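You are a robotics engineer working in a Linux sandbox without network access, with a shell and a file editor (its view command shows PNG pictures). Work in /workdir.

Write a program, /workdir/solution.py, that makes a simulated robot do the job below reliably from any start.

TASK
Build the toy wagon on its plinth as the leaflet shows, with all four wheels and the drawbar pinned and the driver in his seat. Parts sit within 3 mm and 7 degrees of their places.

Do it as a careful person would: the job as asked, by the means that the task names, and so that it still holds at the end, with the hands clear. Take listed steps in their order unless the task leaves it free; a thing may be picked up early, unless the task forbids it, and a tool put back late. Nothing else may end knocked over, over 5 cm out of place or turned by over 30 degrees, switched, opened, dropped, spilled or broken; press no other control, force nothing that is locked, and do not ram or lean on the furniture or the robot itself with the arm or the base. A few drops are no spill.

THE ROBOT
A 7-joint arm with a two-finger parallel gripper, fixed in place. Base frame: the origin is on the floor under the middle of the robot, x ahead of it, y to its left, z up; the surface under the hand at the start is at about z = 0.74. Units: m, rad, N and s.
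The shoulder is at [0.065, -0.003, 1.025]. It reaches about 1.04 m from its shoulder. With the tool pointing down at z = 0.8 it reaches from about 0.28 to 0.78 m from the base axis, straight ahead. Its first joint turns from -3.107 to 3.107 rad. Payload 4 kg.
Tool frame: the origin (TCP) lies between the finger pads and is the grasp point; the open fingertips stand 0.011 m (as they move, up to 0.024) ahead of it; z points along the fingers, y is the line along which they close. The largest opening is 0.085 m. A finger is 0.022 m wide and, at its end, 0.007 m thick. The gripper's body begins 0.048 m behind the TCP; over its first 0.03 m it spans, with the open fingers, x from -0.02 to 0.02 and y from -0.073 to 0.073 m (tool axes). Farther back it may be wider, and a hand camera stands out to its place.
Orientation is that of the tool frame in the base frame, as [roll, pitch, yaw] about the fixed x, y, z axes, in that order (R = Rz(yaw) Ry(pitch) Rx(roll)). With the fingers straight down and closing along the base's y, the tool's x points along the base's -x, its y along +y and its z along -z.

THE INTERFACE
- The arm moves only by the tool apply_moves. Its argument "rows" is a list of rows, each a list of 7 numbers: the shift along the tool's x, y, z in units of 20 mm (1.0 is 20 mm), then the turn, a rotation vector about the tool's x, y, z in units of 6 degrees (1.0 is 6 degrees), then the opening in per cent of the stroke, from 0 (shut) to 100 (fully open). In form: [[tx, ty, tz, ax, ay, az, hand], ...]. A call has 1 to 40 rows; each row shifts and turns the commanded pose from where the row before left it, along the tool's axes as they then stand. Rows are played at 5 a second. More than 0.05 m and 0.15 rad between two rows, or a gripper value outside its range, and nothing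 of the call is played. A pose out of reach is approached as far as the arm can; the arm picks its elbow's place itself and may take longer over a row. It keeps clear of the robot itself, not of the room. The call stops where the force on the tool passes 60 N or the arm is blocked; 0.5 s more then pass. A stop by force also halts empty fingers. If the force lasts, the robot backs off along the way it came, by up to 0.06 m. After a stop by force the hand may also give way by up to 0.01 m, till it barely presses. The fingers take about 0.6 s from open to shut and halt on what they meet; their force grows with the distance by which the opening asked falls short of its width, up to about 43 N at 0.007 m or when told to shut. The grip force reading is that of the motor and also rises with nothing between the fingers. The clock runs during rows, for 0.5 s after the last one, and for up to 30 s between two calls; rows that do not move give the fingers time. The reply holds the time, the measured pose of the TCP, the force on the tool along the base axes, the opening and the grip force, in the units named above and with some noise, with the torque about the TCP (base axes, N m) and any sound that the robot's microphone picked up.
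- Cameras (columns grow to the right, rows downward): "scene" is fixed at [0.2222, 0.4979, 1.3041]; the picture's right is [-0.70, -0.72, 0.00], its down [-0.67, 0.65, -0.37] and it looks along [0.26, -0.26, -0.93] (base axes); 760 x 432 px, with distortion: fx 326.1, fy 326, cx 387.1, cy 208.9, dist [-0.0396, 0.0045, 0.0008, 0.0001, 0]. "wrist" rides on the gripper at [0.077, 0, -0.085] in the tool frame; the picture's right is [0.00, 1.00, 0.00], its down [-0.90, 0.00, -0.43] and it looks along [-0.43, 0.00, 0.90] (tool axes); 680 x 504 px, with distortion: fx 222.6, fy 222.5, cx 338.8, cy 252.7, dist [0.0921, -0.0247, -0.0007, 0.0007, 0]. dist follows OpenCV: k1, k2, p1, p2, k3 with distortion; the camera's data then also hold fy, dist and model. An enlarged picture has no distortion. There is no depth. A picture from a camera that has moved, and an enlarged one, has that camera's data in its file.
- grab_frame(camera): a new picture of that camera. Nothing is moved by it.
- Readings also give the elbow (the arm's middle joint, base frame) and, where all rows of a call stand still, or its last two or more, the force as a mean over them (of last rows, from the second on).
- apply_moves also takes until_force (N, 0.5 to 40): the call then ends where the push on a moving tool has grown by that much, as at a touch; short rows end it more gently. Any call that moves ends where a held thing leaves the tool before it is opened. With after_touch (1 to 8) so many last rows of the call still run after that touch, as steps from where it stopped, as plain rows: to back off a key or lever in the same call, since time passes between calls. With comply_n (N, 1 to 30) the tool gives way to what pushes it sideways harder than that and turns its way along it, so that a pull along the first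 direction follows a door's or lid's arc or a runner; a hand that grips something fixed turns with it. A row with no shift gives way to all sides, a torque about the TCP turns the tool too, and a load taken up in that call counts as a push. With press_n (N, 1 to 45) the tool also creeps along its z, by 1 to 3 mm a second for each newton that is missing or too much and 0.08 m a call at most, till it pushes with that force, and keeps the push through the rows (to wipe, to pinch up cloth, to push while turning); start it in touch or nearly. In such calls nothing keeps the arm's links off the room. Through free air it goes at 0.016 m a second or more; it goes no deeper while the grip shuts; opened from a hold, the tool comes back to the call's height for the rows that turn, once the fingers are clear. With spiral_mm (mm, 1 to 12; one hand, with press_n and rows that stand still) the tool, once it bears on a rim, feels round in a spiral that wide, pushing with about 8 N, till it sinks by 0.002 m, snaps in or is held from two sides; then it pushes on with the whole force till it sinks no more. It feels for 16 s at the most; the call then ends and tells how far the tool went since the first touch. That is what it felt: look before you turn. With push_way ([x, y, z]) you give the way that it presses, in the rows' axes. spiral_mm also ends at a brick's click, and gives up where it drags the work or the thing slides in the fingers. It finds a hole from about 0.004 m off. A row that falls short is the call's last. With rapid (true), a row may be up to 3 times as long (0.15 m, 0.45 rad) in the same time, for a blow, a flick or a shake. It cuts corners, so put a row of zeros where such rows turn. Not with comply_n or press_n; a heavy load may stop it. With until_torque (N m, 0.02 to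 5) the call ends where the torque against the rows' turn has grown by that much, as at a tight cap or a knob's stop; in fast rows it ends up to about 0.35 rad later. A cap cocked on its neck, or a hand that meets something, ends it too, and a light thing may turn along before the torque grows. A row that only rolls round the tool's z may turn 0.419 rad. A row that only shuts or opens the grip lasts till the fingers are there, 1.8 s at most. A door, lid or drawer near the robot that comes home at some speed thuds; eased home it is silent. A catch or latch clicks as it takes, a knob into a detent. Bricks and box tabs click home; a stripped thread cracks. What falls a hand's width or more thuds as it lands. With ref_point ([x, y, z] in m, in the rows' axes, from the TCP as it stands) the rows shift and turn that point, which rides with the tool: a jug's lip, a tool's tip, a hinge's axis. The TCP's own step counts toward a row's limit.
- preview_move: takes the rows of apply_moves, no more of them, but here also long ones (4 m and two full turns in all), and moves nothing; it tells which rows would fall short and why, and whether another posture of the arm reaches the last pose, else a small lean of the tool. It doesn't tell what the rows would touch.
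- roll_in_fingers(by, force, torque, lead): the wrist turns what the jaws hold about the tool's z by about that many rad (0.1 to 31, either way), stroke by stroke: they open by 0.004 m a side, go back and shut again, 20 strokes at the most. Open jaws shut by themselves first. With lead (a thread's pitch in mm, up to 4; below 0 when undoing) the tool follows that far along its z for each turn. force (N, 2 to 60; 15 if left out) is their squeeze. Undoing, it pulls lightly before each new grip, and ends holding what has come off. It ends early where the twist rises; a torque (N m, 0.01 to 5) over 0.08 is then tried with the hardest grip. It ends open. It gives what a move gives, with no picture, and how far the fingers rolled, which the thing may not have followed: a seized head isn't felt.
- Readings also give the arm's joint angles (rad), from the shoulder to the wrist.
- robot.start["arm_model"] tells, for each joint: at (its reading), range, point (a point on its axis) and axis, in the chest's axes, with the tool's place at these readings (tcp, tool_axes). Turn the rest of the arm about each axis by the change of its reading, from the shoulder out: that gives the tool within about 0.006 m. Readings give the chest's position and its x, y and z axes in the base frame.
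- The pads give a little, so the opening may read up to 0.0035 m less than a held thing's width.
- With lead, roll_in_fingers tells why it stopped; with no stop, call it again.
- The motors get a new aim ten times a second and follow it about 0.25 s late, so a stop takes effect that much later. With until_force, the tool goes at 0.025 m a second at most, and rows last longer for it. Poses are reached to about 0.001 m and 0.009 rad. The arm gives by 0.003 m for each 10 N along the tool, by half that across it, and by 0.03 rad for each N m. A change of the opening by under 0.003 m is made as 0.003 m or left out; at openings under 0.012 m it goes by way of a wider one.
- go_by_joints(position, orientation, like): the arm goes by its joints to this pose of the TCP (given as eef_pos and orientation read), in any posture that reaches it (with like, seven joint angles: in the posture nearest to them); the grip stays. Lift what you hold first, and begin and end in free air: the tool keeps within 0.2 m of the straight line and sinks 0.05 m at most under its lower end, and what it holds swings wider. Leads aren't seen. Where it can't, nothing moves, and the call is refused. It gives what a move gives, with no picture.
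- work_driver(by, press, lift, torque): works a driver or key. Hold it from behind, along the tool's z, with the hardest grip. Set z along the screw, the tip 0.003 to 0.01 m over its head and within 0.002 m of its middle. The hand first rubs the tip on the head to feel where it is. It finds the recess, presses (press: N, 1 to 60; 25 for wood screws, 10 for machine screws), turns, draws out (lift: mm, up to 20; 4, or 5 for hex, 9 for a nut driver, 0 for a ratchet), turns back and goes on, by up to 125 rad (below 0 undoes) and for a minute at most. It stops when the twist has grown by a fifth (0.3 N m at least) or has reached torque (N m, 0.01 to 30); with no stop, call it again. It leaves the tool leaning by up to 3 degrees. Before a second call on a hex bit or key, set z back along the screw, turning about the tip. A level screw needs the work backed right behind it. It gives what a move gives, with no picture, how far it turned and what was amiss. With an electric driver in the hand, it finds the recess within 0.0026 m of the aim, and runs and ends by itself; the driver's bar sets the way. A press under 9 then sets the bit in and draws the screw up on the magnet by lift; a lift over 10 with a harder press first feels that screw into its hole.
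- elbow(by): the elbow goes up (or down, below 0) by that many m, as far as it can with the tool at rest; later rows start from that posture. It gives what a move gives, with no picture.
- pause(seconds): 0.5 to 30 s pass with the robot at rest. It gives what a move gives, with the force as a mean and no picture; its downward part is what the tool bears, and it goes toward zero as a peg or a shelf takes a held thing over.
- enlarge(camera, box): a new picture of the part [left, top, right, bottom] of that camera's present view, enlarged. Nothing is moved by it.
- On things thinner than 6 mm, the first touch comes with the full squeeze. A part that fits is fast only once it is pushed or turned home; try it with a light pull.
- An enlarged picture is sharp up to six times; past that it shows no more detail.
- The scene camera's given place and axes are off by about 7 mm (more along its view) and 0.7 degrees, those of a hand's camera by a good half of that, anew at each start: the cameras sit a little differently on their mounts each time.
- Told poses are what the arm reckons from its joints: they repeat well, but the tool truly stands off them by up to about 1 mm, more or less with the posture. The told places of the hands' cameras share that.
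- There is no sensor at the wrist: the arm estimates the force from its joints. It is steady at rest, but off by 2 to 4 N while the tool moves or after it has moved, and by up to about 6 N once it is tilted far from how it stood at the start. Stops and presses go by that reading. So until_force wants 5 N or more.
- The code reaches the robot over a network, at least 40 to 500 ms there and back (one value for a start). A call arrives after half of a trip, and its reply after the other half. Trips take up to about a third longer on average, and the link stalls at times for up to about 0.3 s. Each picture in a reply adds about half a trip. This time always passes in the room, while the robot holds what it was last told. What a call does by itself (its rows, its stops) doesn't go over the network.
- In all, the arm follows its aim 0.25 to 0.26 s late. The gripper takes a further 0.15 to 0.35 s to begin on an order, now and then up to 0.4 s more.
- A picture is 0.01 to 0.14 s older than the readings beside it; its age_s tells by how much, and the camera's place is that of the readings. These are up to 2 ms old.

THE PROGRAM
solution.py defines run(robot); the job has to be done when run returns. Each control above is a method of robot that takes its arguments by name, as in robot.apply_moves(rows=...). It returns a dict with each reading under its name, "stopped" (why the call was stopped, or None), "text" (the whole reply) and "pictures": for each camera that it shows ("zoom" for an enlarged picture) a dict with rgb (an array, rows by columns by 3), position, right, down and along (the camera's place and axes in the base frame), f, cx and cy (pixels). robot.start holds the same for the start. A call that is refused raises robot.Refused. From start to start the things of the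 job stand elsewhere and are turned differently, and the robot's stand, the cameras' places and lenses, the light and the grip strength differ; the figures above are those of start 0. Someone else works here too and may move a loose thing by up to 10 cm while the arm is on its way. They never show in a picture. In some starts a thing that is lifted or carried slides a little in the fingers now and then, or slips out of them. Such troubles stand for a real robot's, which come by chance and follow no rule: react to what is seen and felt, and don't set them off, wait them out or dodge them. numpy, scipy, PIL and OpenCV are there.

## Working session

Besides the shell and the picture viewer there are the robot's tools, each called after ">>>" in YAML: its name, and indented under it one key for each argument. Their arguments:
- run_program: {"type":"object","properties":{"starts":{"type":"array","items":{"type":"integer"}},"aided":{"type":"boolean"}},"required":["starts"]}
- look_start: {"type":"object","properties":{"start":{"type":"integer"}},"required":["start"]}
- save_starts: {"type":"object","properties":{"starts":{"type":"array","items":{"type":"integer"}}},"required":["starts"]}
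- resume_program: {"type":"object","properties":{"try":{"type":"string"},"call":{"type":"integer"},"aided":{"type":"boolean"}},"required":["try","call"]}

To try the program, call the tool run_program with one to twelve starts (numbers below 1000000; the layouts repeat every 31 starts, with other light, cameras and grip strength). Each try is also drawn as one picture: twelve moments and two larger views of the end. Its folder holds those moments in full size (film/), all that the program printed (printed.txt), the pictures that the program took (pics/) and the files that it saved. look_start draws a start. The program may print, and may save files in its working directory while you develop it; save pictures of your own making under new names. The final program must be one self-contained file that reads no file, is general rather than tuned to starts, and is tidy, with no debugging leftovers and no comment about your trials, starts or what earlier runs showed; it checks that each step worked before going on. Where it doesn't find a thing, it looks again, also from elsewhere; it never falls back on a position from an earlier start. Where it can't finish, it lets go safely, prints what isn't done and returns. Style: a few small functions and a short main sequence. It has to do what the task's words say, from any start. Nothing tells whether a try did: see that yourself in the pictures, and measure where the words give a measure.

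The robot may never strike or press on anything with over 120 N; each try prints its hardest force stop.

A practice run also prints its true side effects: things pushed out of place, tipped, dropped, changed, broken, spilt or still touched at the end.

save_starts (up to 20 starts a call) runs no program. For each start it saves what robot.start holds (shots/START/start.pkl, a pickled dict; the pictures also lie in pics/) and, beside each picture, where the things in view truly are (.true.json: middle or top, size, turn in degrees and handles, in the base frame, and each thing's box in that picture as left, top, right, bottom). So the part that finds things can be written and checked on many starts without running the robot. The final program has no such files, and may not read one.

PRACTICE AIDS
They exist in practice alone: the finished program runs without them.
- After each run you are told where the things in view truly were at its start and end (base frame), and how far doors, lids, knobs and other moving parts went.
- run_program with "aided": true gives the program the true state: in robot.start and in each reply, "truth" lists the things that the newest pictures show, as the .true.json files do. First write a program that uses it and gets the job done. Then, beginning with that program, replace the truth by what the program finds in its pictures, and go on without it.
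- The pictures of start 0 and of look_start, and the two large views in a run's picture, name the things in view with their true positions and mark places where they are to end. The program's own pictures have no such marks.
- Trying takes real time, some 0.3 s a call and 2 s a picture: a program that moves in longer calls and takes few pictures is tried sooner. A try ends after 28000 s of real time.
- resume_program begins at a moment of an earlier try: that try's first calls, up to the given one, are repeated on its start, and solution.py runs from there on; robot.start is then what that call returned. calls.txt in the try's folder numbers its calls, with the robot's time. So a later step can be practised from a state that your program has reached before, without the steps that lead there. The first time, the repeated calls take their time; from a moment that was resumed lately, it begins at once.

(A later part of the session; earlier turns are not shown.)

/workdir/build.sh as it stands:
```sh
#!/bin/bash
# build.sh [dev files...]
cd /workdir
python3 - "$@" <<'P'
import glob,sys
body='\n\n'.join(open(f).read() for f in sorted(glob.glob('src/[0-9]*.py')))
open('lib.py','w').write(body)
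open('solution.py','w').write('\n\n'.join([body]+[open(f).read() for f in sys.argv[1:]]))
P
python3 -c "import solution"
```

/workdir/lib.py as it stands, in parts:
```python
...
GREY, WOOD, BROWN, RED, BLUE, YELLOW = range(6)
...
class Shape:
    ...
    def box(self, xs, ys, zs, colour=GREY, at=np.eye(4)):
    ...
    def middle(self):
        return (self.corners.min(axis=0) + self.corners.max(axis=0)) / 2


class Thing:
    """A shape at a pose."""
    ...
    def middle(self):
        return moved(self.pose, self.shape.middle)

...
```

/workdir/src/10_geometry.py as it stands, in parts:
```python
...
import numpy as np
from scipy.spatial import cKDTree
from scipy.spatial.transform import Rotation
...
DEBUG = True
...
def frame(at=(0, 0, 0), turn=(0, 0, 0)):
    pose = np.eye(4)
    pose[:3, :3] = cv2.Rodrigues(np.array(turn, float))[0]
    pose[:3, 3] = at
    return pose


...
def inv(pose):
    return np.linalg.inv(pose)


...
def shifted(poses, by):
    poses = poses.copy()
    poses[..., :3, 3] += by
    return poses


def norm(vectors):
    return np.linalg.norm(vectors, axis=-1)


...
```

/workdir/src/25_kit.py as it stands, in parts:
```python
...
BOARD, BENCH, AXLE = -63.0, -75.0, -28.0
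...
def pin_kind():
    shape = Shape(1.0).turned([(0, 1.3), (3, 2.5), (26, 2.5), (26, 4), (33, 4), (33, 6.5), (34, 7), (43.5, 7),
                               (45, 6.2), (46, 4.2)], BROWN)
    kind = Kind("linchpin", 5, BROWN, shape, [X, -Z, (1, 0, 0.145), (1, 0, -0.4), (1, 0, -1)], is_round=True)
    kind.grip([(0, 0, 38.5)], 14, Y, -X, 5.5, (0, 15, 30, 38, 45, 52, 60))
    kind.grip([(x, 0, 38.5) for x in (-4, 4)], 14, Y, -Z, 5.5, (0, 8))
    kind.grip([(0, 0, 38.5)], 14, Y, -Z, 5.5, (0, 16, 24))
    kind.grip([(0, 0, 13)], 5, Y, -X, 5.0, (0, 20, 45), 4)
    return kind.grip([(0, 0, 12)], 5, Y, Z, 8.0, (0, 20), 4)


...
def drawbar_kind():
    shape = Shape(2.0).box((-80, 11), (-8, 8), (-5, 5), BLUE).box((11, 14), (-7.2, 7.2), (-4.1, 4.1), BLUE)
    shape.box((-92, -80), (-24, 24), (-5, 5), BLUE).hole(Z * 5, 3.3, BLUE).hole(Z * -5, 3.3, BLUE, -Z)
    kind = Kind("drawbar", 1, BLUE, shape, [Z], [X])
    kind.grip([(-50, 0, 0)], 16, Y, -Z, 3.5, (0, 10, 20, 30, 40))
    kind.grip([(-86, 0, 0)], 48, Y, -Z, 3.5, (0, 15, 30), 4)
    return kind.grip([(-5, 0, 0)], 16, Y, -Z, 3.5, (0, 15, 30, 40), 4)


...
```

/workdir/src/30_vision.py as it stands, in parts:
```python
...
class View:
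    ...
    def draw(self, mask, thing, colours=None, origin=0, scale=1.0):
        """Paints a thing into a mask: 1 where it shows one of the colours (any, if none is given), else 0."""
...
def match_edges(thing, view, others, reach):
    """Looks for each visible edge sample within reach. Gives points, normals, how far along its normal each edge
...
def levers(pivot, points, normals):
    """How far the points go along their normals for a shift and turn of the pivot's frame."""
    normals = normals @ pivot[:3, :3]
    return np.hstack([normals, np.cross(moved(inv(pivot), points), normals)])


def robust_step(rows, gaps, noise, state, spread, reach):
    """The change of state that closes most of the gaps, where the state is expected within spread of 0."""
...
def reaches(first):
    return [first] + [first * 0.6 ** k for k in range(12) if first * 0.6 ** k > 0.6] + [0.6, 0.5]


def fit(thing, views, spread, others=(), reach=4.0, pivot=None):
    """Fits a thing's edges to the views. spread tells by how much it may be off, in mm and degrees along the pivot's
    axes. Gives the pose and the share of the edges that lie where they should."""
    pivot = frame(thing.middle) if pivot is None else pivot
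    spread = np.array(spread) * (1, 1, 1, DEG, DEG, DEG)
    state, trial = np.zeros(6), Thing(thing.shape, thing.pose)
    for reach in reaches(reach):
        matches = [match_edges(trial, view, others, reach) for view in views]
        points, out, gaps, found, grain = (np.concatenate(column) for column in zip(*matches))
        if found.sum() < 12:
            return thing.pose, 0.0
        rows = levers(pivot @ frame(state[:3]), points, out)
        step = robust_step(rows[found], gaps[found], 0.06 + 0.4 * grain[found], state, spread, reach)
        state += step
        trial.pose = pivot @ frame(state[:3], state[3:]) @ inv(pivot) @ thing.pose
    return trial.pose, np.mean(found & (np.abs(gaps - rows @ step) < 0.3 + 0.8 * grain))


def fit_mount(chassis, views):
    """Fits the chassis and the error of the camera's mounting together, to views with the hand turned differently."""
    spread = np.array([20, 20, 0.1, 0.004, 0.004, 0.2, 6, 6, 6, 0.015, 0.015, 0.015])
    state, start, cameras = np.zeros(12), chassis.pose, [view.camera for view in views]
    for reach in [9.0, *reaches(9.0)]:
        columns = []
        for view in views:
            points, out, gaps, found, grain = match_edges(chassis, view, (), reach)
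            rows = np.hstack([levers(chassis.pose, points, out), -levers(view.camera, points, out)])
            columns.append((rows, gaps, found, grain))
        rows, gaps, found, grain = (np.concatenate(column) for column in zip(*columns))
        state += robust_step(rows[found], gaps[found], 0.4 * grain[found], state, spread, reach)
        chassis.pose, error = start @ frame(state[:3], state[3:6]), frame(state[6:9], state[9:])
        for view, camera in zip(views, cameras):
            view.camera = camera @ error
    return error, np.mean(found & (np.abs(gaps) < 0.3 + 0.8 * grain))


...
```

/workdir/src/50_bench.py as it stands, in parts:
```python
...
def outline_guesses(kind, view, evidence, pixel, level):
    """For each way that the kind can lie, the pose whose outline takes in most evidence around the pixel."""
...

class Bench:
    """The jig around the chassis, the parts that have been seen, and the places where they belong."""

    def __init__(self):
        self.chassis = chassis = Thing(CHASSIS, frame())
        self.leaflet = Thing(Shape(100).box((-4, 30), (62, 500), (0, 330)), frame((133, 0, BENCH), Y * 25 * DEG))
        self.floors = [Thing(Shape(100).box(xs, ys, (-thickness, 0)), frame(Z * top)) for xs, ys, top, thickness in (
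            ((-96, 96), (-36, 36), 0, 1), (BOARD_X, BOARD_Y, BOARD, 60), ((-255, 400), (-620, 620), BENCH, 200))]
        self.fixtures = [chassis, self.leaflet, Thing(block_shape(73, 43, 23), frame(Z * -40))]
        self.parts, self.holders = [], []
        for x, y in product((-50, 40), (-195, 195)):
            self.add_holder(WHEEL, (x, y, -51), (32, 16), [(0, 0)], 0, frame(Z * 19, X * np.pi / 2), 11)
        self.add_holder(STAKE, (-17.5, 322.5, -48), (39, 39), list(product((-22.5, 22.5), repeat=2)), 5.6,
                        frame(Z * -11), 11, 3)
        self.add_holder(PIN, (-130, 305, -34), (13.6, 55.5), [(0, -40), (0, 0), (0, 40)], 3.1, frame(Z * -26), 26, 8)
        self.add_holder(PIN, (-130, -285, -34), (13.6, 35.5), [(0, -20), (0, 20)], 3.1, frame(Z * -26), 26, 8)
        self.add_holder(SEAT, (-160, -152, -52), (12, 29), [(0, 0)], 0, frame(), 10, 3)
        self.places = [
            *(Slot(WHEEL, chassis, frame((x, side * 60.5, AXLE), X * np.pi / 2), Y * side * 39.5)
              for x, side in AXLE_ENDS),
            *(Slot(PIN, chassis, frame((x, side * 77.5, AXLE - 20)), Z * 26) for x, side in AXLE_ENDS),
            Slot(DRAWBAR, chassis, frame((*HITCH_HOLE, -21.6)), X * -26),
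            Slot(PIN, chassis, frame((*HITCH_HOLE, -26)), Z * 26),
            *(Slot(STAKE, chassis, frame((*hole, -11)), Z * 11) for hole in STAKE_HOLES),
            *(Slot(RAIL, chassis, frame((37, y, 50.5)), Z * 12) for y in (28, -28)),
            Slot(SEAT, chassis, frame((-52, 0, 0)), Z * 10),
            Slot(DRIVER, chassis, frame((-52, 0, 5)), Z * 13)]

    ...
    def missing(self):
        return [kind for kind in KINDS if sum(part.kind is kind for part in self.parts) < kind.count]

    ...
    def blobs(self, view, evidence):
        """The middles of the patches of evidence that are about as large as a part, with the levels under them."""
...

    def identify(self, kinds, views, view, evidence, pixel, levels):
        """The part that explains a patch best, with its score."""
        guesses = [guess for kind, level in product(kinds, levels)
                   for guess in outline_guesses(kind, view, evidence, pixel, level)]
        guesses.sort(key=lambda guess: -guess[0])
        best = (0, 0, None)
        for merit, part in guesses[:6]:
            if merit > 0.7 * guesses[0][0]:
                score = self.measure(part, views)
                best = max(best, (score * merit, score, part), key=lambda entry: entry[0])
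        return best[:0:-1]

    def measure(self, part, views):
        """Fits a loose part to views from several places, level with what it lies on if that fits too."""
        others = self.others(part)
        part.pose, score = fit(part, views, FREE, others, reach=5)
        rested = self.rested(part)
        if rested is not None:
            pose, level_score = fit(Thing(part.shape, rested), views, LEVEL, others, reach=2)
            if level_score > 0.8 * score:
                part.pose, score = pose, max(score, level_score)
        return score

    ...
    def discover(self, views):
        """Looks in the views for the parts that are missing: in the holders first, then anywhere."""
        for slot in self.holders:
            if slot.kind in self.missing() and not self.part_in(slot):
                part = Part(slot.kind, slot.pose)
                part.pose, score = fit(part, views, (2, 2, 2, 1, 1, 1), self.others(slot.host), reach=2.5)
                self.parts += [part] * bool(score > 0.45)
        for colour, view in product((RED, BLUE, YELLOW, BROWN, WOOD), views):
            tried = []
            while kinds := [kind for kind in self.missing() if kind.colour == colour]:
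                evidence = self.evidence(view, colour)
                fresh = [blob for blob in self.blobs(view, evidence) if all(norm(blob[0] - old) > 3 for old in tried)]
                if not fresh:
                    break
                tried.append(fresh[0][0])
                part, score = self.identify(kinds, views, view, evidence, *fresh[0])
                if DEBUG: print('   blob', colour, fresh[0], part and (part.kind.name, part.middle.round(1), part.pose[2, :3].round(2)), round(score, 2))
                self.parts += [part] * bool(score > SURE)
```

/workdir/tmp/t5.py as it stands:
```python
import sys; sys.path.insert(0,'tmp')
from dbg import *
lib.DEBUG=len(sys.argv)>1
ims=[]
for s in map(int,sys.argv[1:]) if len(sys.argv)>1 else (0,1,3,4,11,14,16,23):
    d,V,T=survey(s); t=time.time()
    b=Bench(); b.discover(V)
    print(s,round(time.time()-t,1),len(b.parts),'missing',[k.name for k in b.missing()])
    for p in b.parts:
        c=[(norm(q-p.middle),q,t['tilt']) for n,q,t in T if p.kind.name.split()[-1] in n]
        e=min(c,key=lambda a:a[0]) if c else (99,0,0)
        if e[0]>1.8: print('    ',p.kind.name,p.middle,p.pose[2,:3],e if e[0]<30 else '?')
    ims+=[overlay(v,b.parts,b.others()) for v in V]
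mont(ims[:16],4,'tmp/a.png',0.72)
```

View /workdir/tmp/a.png

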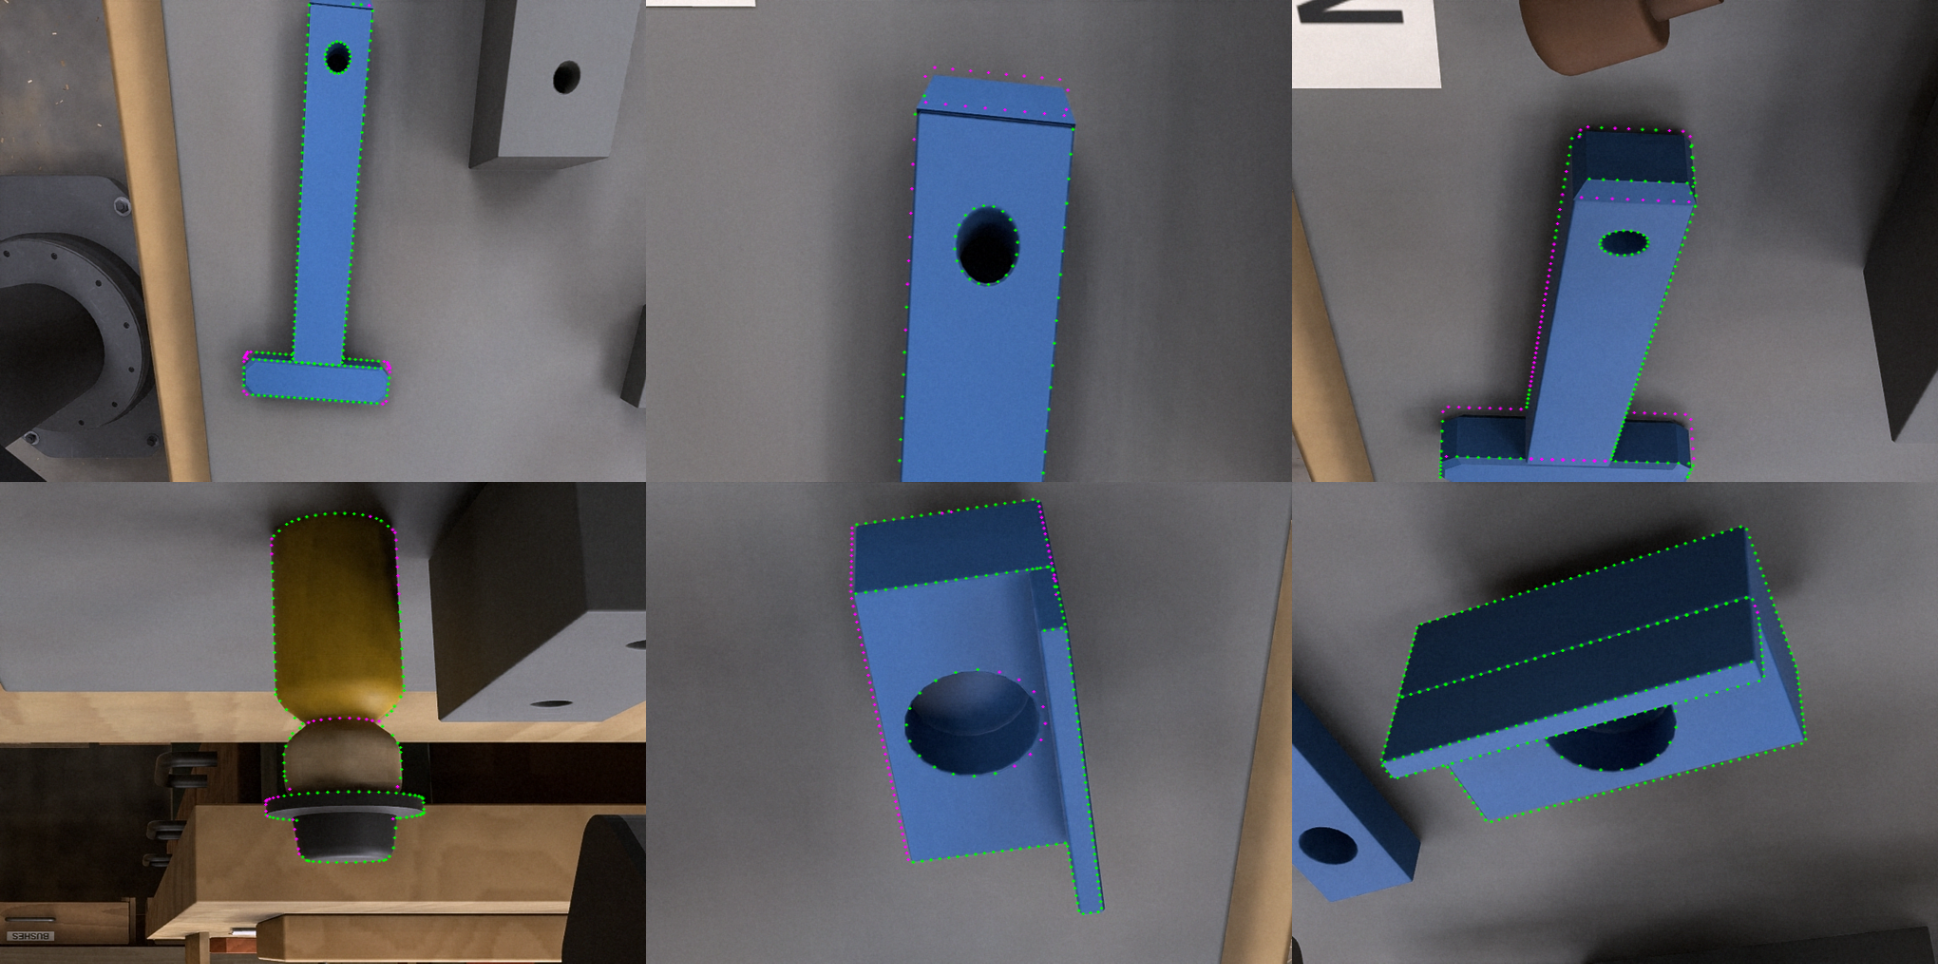

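```bash
cd /workdir && python3 - <<'E'
p='src/30_vision.py'; s=open(p).read()
a=s.index('def fit(thing'); b=s.index('def fit_mount')
s=s[:a]+'''def fit(thing, views, spread, others=(), reach=4.0, pivot=None):
    """Fits a thing's edges to the views, which may disagree a little. spread tells by how much the thing may be off,
    in mm and degrees along the pivot's axes. Gives the pose and the share of the edges that lie where they should."""
    pivot = frame(thing.middle) if pivot is None else pivot
    spread = np.r_[spread[:3], np.radians(spread[3:]), [0.6 if len(views) > 1 else 0.001] * 3 * len(views)]
    state, pose = 0 * spread, thing.pose
    for reach in reaches(reach):
        matches = [match_edges(Thing(thing.shape, shifted(pose, slack)), view, others, reach)
                   for view, slack in zip(views, state[6:].reshape(-1, 3))]
        points, out, gaps, found, grain = (np.concatenate(column) for column in zip(*matches))
        if found.sum() < 12:
            return thing.pose, 0.0
        rows = np.hstack([levers(pivot @ frame(state[:3]), points, out), block_diag(*(match[1] for match in matches))])
        step = robust_step(rows[found], gaps[found], 0.06 + 0.4 * grain[found], state, spread, reach)
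        state += step
        pose = pivot @ frame(state[:3], state[3:6]) @ inv(pivot) @ thing.pose
    return pose, np.mean(found & (np.abs(gaps - rows @ step) < 0.3 + 0.8 * grain))


'''+s[b:]
open(p,'w').write(s)
p='src/10_geometry.py'; s=open(p).read()
s=s.replace('from scipy.spatial import','from scipy.linalg import block_diag\nfrom scipy.spatial import')
open(p,'w').write(s)
p='src/25_kit.py'; s=open(p).read()
s=s.replace('.box((-80, 11), (-8, 8), (-5, 5), BLUE).box((11, 14), (-7.2, 7.2), (-4.1, 4.1), BLUE)','.box((-80, 10.6), (-8, 8), (-5, 5), BLUE).box((10.6, 14), (-6.9, 6.9), (-3.6, 3.6), BLUE)')
s=s.replace('[X, -Z, (1, 0, 0.145)','[X, Z, -Z, (1, 0, 0.145)')
open(p,'w').write(s)
p='src/50_bench.py'; s=open(p).read()
s=s.replace('frame((-52, 0, 5)), Z * 13)','frame((-52, 0, 8)), Z * 10)')
s=s.replace('((-255, 400), (-620, 620), BENCH, 200)','((-250, 400), (-560, 560), BENCH, 200)')
a=s.index('    def identify('); b=s.index('    def measure(')
s=s[:a]+'''    def identify(self, kinds, evidence, view, pixel, levels):
        """The part that explains a patch best in all views, with its score."""
        guesses = [guess for kind, level in product(kinds, levels)
                   for guess in outline_guesses(kind, view, evidence[view], pixel, level)]
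        guesses.sort(key=lambda guess: -guess[0])
        parts = [part for merit, part in guesses[:8] if merit >= min(0.7 * guesses[0][0], guesses[0][0])]
        scores = [self.measure(part, list(evidence)) * coverage(part, evidence) for part in parts]
        return parts[np.argmax(scores)], max(scores)

'''+s[b:]
a=s.index('        for colour, view in product((RED')
s=s[:a]+'''        doubts = []
        for colour, view in product((RED, BLUE, YELLOW, BROWN, WOOD), views):
            tried = []
            while kinds := [kind for kind in self.missing() if kind.colour == colour]:
                evidence = {each: self.evidence(each, colour) for each in views}
                fresh = [blob for blob in self.blobs(view, evidence[view]) if all(norm(blob[0] - at) > 3 for at in tried)]
                if not fresh:
                    break
                tried.append(fresh[0][0])
                part, score = self.identify(kinds, evidence, view, *fresh[0])
                if DEBUG: print('   blob', colour, part.kind.name, part.middle.round(1), part.pose[2, :3].round(2), round(score, 2), round(coverage(part, evidence), 2))
                if score > 0.5:
                    self.parts.append(part)
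                else:
                    doubts.append((score, part))
        return [part for score, part in sorted(doubts, key=lambda doubt: -doubt[0]) if score > 0.1]
'''
s=s.replace('''class Bench:''','''def coverage(part, evidence):
    """From 0 to 1, how well a part's outline and the evidence near it cover each other in the views."""
    agreed = disputed = 0
    for view, marks in evidence.items():
        own = view.draw(np.zeros(marks.shape, np.uint8), part, [part.kind.colour])
        gap = cv2.distanceTransform(1 - own, cv2.DIST_L2, 3)
        agreed += np.sum(marks[gap == 0] > 0)
        disputed += np.sum(marks[gap == 0] < 0) + np.sum(marks[(gap > 1) & (gap < 6 / view.grain(part.middle))] > 0)
    return agreed / (agreed + disputed + 1)


class Bench:''')
open(p,'w').write(s)
E
./build.sh; python3 tmp/t5.py 0 1 3 4 11 14 16 23 | grep -v -e '     wheel' -e '     stake' | sed 's/np.float64//; s/array//' | awk '!/blob/ || $(NF-1)<0.75'
```

```text
   blob 4 drawbar [-194.5  347.7  -58. ] [ 0. -0.  1.] 0.61 0.87
   blob 5 driver [  43.7 -404.2  -39.9] [-0. -0.  1.] 0.62 0.73
0 8.4 18 missing []
     driver [  43.66 -404.19  -39.88] [-0. -0.  1.] ?
   blob 5 driver [ 154.  -253.4  -63.9] [1.   0.09 0.05] 0.68 0.92
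   blob 2 linchpin [ -14.5 -437.5  -46.3] [ 0.84 -0.03 -0.54] 0.26 0.46
   blob 2 linchpin [ 194.6 -452.9  -69.7] [0.99 0.01 0.14] 0.17 0.48
   blob 2 linchpin [ 103.9 -330.6  -43.1] [ 0.71  0.02 -0.71] 0.21 0.54
   blob 2 linchpin [ 136.2 -237.1  -69.7] [0.99 0.03 0.14] 0.23 0.57
   blob 2 linchpin [-138.7  -30.6  -56. ] [ 1.    0.09 -0.  ] 0.73 0.87
   blob 2 linchpin [ 136.  -269.5  -70.5] [ 0.99 -0.02 -0.17] 0.24 0.55
   blob 2 linchpin [ -68.1 -290.7  -56.1] [ 1.   -0.05  0.  ] 0.72 0.82
   blob 2 linchpin [ 191.5 -391.7  -65.9] [ 0.8  -0.02 -0.6 ] 0.13 0.48
   blob 2 linchpin [ 106.4 -406.8  -49. ] [ 0.93  0.   -0.37] 0.24 0.55
   blob 2 linchpin [ 132.2 -230.3  -52.6] [ 0.91  0.04 -0.4 ] 0.16 0.49
   blob 2 linchpin [ 133.1 -226.8  -63.9] [ 0.97 -0.02  0.22] 0.12 0.47
   blob 2 linchpin [-51.2  -8.9  20. ] [ 0.7  -0.08 -0.71] 0.14 0.41
   blob 2 linchpin [ 59.9 -26.4   2.2] [ 0.95 -0.   -0.3 ] 0.13 0.44
   blob 2 linchpin [ 130.1 -124.1  -73.7] [0.99 0.01 0.16] 0.31 0.55
   blob 2 linchpin [-67.9 -14.   21.6] [ 0.82 -0.07 -0.56] 0.16 0.41
   blob 2 linchpin [ 108.  -320.5  -53. ] [0.92 0.02 0.39] 0.22 0.56
   blob 2 linchpin [-236.3  247.1  -60. ] [ 0.97 -0.08 -0.24] 0.28 0.42
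   blob 2 linchpin [-51.3  -7.4  18.9] [ 0.99 -0.02 -0.12] 0.13 0.42
   blob 2 linchpin [-9.4 18.9 26.2] [ 0.32  0.02 -0.95] 0.12 0.43
   blob 2 linchpin [ 107.9 -405.4  -53.1] [ 1.    0.03 -0.04] 0.22 0.54
   blob 2 linchpin [61.1 32.9  5.3] [ 0.99 -0.01  0.14] 0.11 0.47
   blob 2 linchpin [ 53.5 -23.6   4.6] [ 0.99 -0.01 -0.13] 0.11 0.44
   blob 2 linchpin [-50.8  -8.2  23. ] [-0.  0.  1.] 0.14 0.45
1 33.3 18 missing []
   blob 4 drawbar [ 44.5 104.9 -58. ] [-0. -0.  1.] 0.72 0.93
   blob 4 side rail [-203.9 -283.7  -59.2] [-0.01  0.98  0.19] 0.46 0.73
   blob 4 seat [ -83.5 -385.9  -42.1] [ 0.18 -0.13 -0.97] 0.56 0.88
   blob 5 driver [-116.3 -167.2  -36.4] [-0. -0.  1.] 0.52 0.66
   blob 2 linchpin [-136.8   28.7  -56. ] [1.   0.02 0.  ] 0.72 0.81
   blob 2 linchpin [-94.7 285.3 -56.1] [1.   0.02 0.  ] 0.67 0.84
   blob 2 linchpin [-209.1  -36.4  -56.1] [1.   0.03 0.  ] 0.73 0.81
   blob 2 linchpin [-242.7   15.2  -54.2] [ 0.83  0.1  -0.54] 0.04 0.2
   blob 2 linchpin [  88.6 -293.5  -57.7] [ 0.99 -0.03  0.14] 0.73 0.84
3 13.3 18 missing []
     seat [ -83.45 -385.9   -42.05] [ 0.18 -0.13 -0.97] ?
     driver [-116.27 -167.15  -36.45] [-0. -0.  1.] ?
     linchpin [-94.71 285.26 -56.11] [1.   0.02 0.  ] ((1.9528139446822081), ([-92.89, 285.73, -55.58]), 90)
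     linchpin [-110.16  405.59  -56.13] [ 1.   -0.01  0.  ] ((2.6562553812579934), ([-107.71,  406.45,  -55.58]), 90)
     linchpin [-209.12  -36.44  -56.05] [1.   0.03 0.  ] ((2.2555599948268914), ([-207.42,  -35.03,  -55.58]), 90)
     linchpin [  88.64 -293.48  -57.68] [ 0.99 -0.03  0.14] ((1.8207381463830838), ([  88.96, -295.27,  -57.58]), 82)
   blob 5 driver [-184.9  -36.   -36.5] [ 0. -0.  1.] 0.64 0.77
   blob 2 linchpin [-184.9  286.1  -56.1] [ 1.    0.01 -0.  ] 0.56 0.7
   blob 2 linchpin [-105.7  218.7  -56.1] [ 1.    0.03 -0.  ] 0.56 0.7
   blob 2 linchpin [-247.4 -309.2  -56.8] [ 0.62 -0.03 -0.78] 0.5 0.79
4 7.8 17 missing ['linchpin']
     drawbar [-175.71  167.1   -58.03] [ 0. -0.  1.] ((2.882442259453366), ([-175.8 ,  164.22,  -58.09]), 0)
     driver [-184.89  -36.01  -36.53] [ 0. -0.  1.] ?
     linchpin [-184.88  286.09  -56.11] [ 1.    0.01 -0.  ] ((2.0215460670183996), ([-185.05,  284.08,  -56.09]), 90)
   blob 5 driver [  69.3 -133.5  -36.5] [0. 0. 1.] 0.53 0.68
   blob 2 linchpin [-220.9  -90.   -56.1] [ 1.   -0.01 -0.  ] 0.61 0.76
   blob 2 linchpin [-273.    34.3  -74.3] [ 1.   -0.   -0.09] 0.08 0.29
   blob 2 linchpin [-252.1   48.4  -60. ] [ 0.6   0.18 -0.78] 0.08 0.3
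   blob 2 linchpin [-228.6 -131.1  -61. ] [ 0.93  0.   -0.37] 0.53 0.75
   blob 2 linchpin [-54.  391.7 -56.1] [ 1.   -0.01  0.  ] 0.73 0.79
   blob 2 linchpin [-221.8  364.4  -57.7] [0.99 0.02 0.14] 0.62 0.69
11 12.3 18 missing []
     seat [  14.41 -402.79  -42.05] [0. 0. 1.] ((2.7109842543234426), ([  11.81, -403.54,  -42.05]), 0)
     side rail [-157.43 -360.67  -57.54] [-0.  0.  1.] ((2.2680972284236782), ([-159.48, -359.83,  -58.05]), 0)
     driver [  69.34 -133.46  -36.52] [0. 0. 1.] ?
     linchpin [-228.56 -131.13  -61.02] [ 0.93  0.   -0.37] ((2.7396456259238016), ([-230.95, -130.19,  -60.05]), 114)
   blob 5 driver [-180.5 -355.4  -36.5] [-0. -0.  1.] 0.61 0.75
   blob 2 linchpin [-218.8  172.4  -56.1] [ 1.   -0.02  0.  ] 0.74 0.79
   blob 2 linchpin [-236.1 -116.7  -52. ] [ 0. -0.  1.] 0.5 0.73
14 9.9 18 missing []
     seat [-180.85   94.57  -42.09] [ 0. -0.  1.] ?
     driver [-180.47 -355.42  -36.54] [-0. -0.  1.] ?
   blob 4 drawbar [-160.7  -35.7  -58. ] [0. 0. 1.] 0.58 0.83
   blob 5 driver [-174.3   72.2  -36.4] [ 0. -0.  1.] 0.52 0.65
   blob 2 linchpin [ -87.1 -371.2  -56.1] [ 1.   -0.01  0.  ] 0.59 0.76
   blob 2 linchpin [-200.1 -161.2  -56. ] [1.   0.04 0.  ] 0.69 0.8
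   blob 2 linchpin [-133.1  418.3  -56.1] [ 1.    0.05 -0.  ] 0.51 0.63
   blob 2 linchpin [-142.8  398.5  -57.7] [0.99 0.01 0.15] 0.55 0.77
16 8.6 18 missing []
     side rail [  33.36 -408.89  -57.52] [ 0. -0.  1.] ((2.233477705618084), ([  32.62, -411.  ,  -57.57]), 0)
     drawbar [-160.67  -35.69  -58.01] [0. 0. 1.] ((2.2301064086353017), ([-158.52,  -36.05,  -57.57]), 0)
     linchpin [-133.14  418.3   -56.08] [ 1.    0.05 -0.  ] ((3.533253087487512), ([-129.78,  419.25,  -55.57]), 90)
     linchpin [ 56.97 227.11 -56.1 ] [ 1.   -0.02  0.  ] ((1.8538869150196844), ([ 57.88, 225.59, -55.57]), 90)
     linchpin [-142.82  398.51  -57.7 ] [0.99 0.01 0.15] ((3.656736156739054), ([-139.3 ,  399.49,  -57.57]), 82)
   blob 5 driver [ -78.7 -299.3  -36.5] [ 0. -0.  1.] 0.56 0.68
   blob 2 linchpin [-128.  -375.1  -56. ] [1.   0.08 0.  ] 0.71 0.78
   blob 2 linchpin [-209.1 -308.3  -56. ] [1.   0.05 0.  ] 0.71 0.84
   blob 2 linchpin [-146.3  161.4  -56.1] [ 1.   -0.04  0.  ] 0.69 0.75
   blob 2 linchpin [-61.9 428.8 -60.2] [-0.14 -0.09  0.99] 0.59 0.76
   blob 2 linchpin [-225.4  272.4  -42.7] [ 0.83  0.13 -0.54] 0.55 0.62
23 10.9 18 missing []
     side rail [ 111.48 -265.39  -58.77] [ 0.19 -0.04  0.98] ((2.0685186119319403), ([ 113.03, -264.37,  -57.86]), 11)
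     side rail [ -22.87 -401.23  -57.53] [-0.  0.  1.] ((2.168843837902032), ([ -20.85, -400.53,  -57.86]), 0)
     seat [-203.64  -81.07  -41.97] [0. 0. 1.] ?
     driver [ -78.73 -299.31  -36.51] [ 0. -0.  1.] ?
     linchpin [-209.07 -308.31  -56.04] [1.   0.05 0.  ] ((2.1148553933920997), ([-206.96, -308.23,  -55.86]), 90)
     linchpin [-61.89 428.79 -60.23] [-0.14 -0.09  0.99] ((9.273096703733243), ([-62.24, 419.83, -57.86]), 82)
     linchpin [-225.44  272.44  -42.73] [ 0.83  0.13 -0.54] ((14.283905966977947), ([-230.7 ,  270.51,  -55.86]), 90)
```

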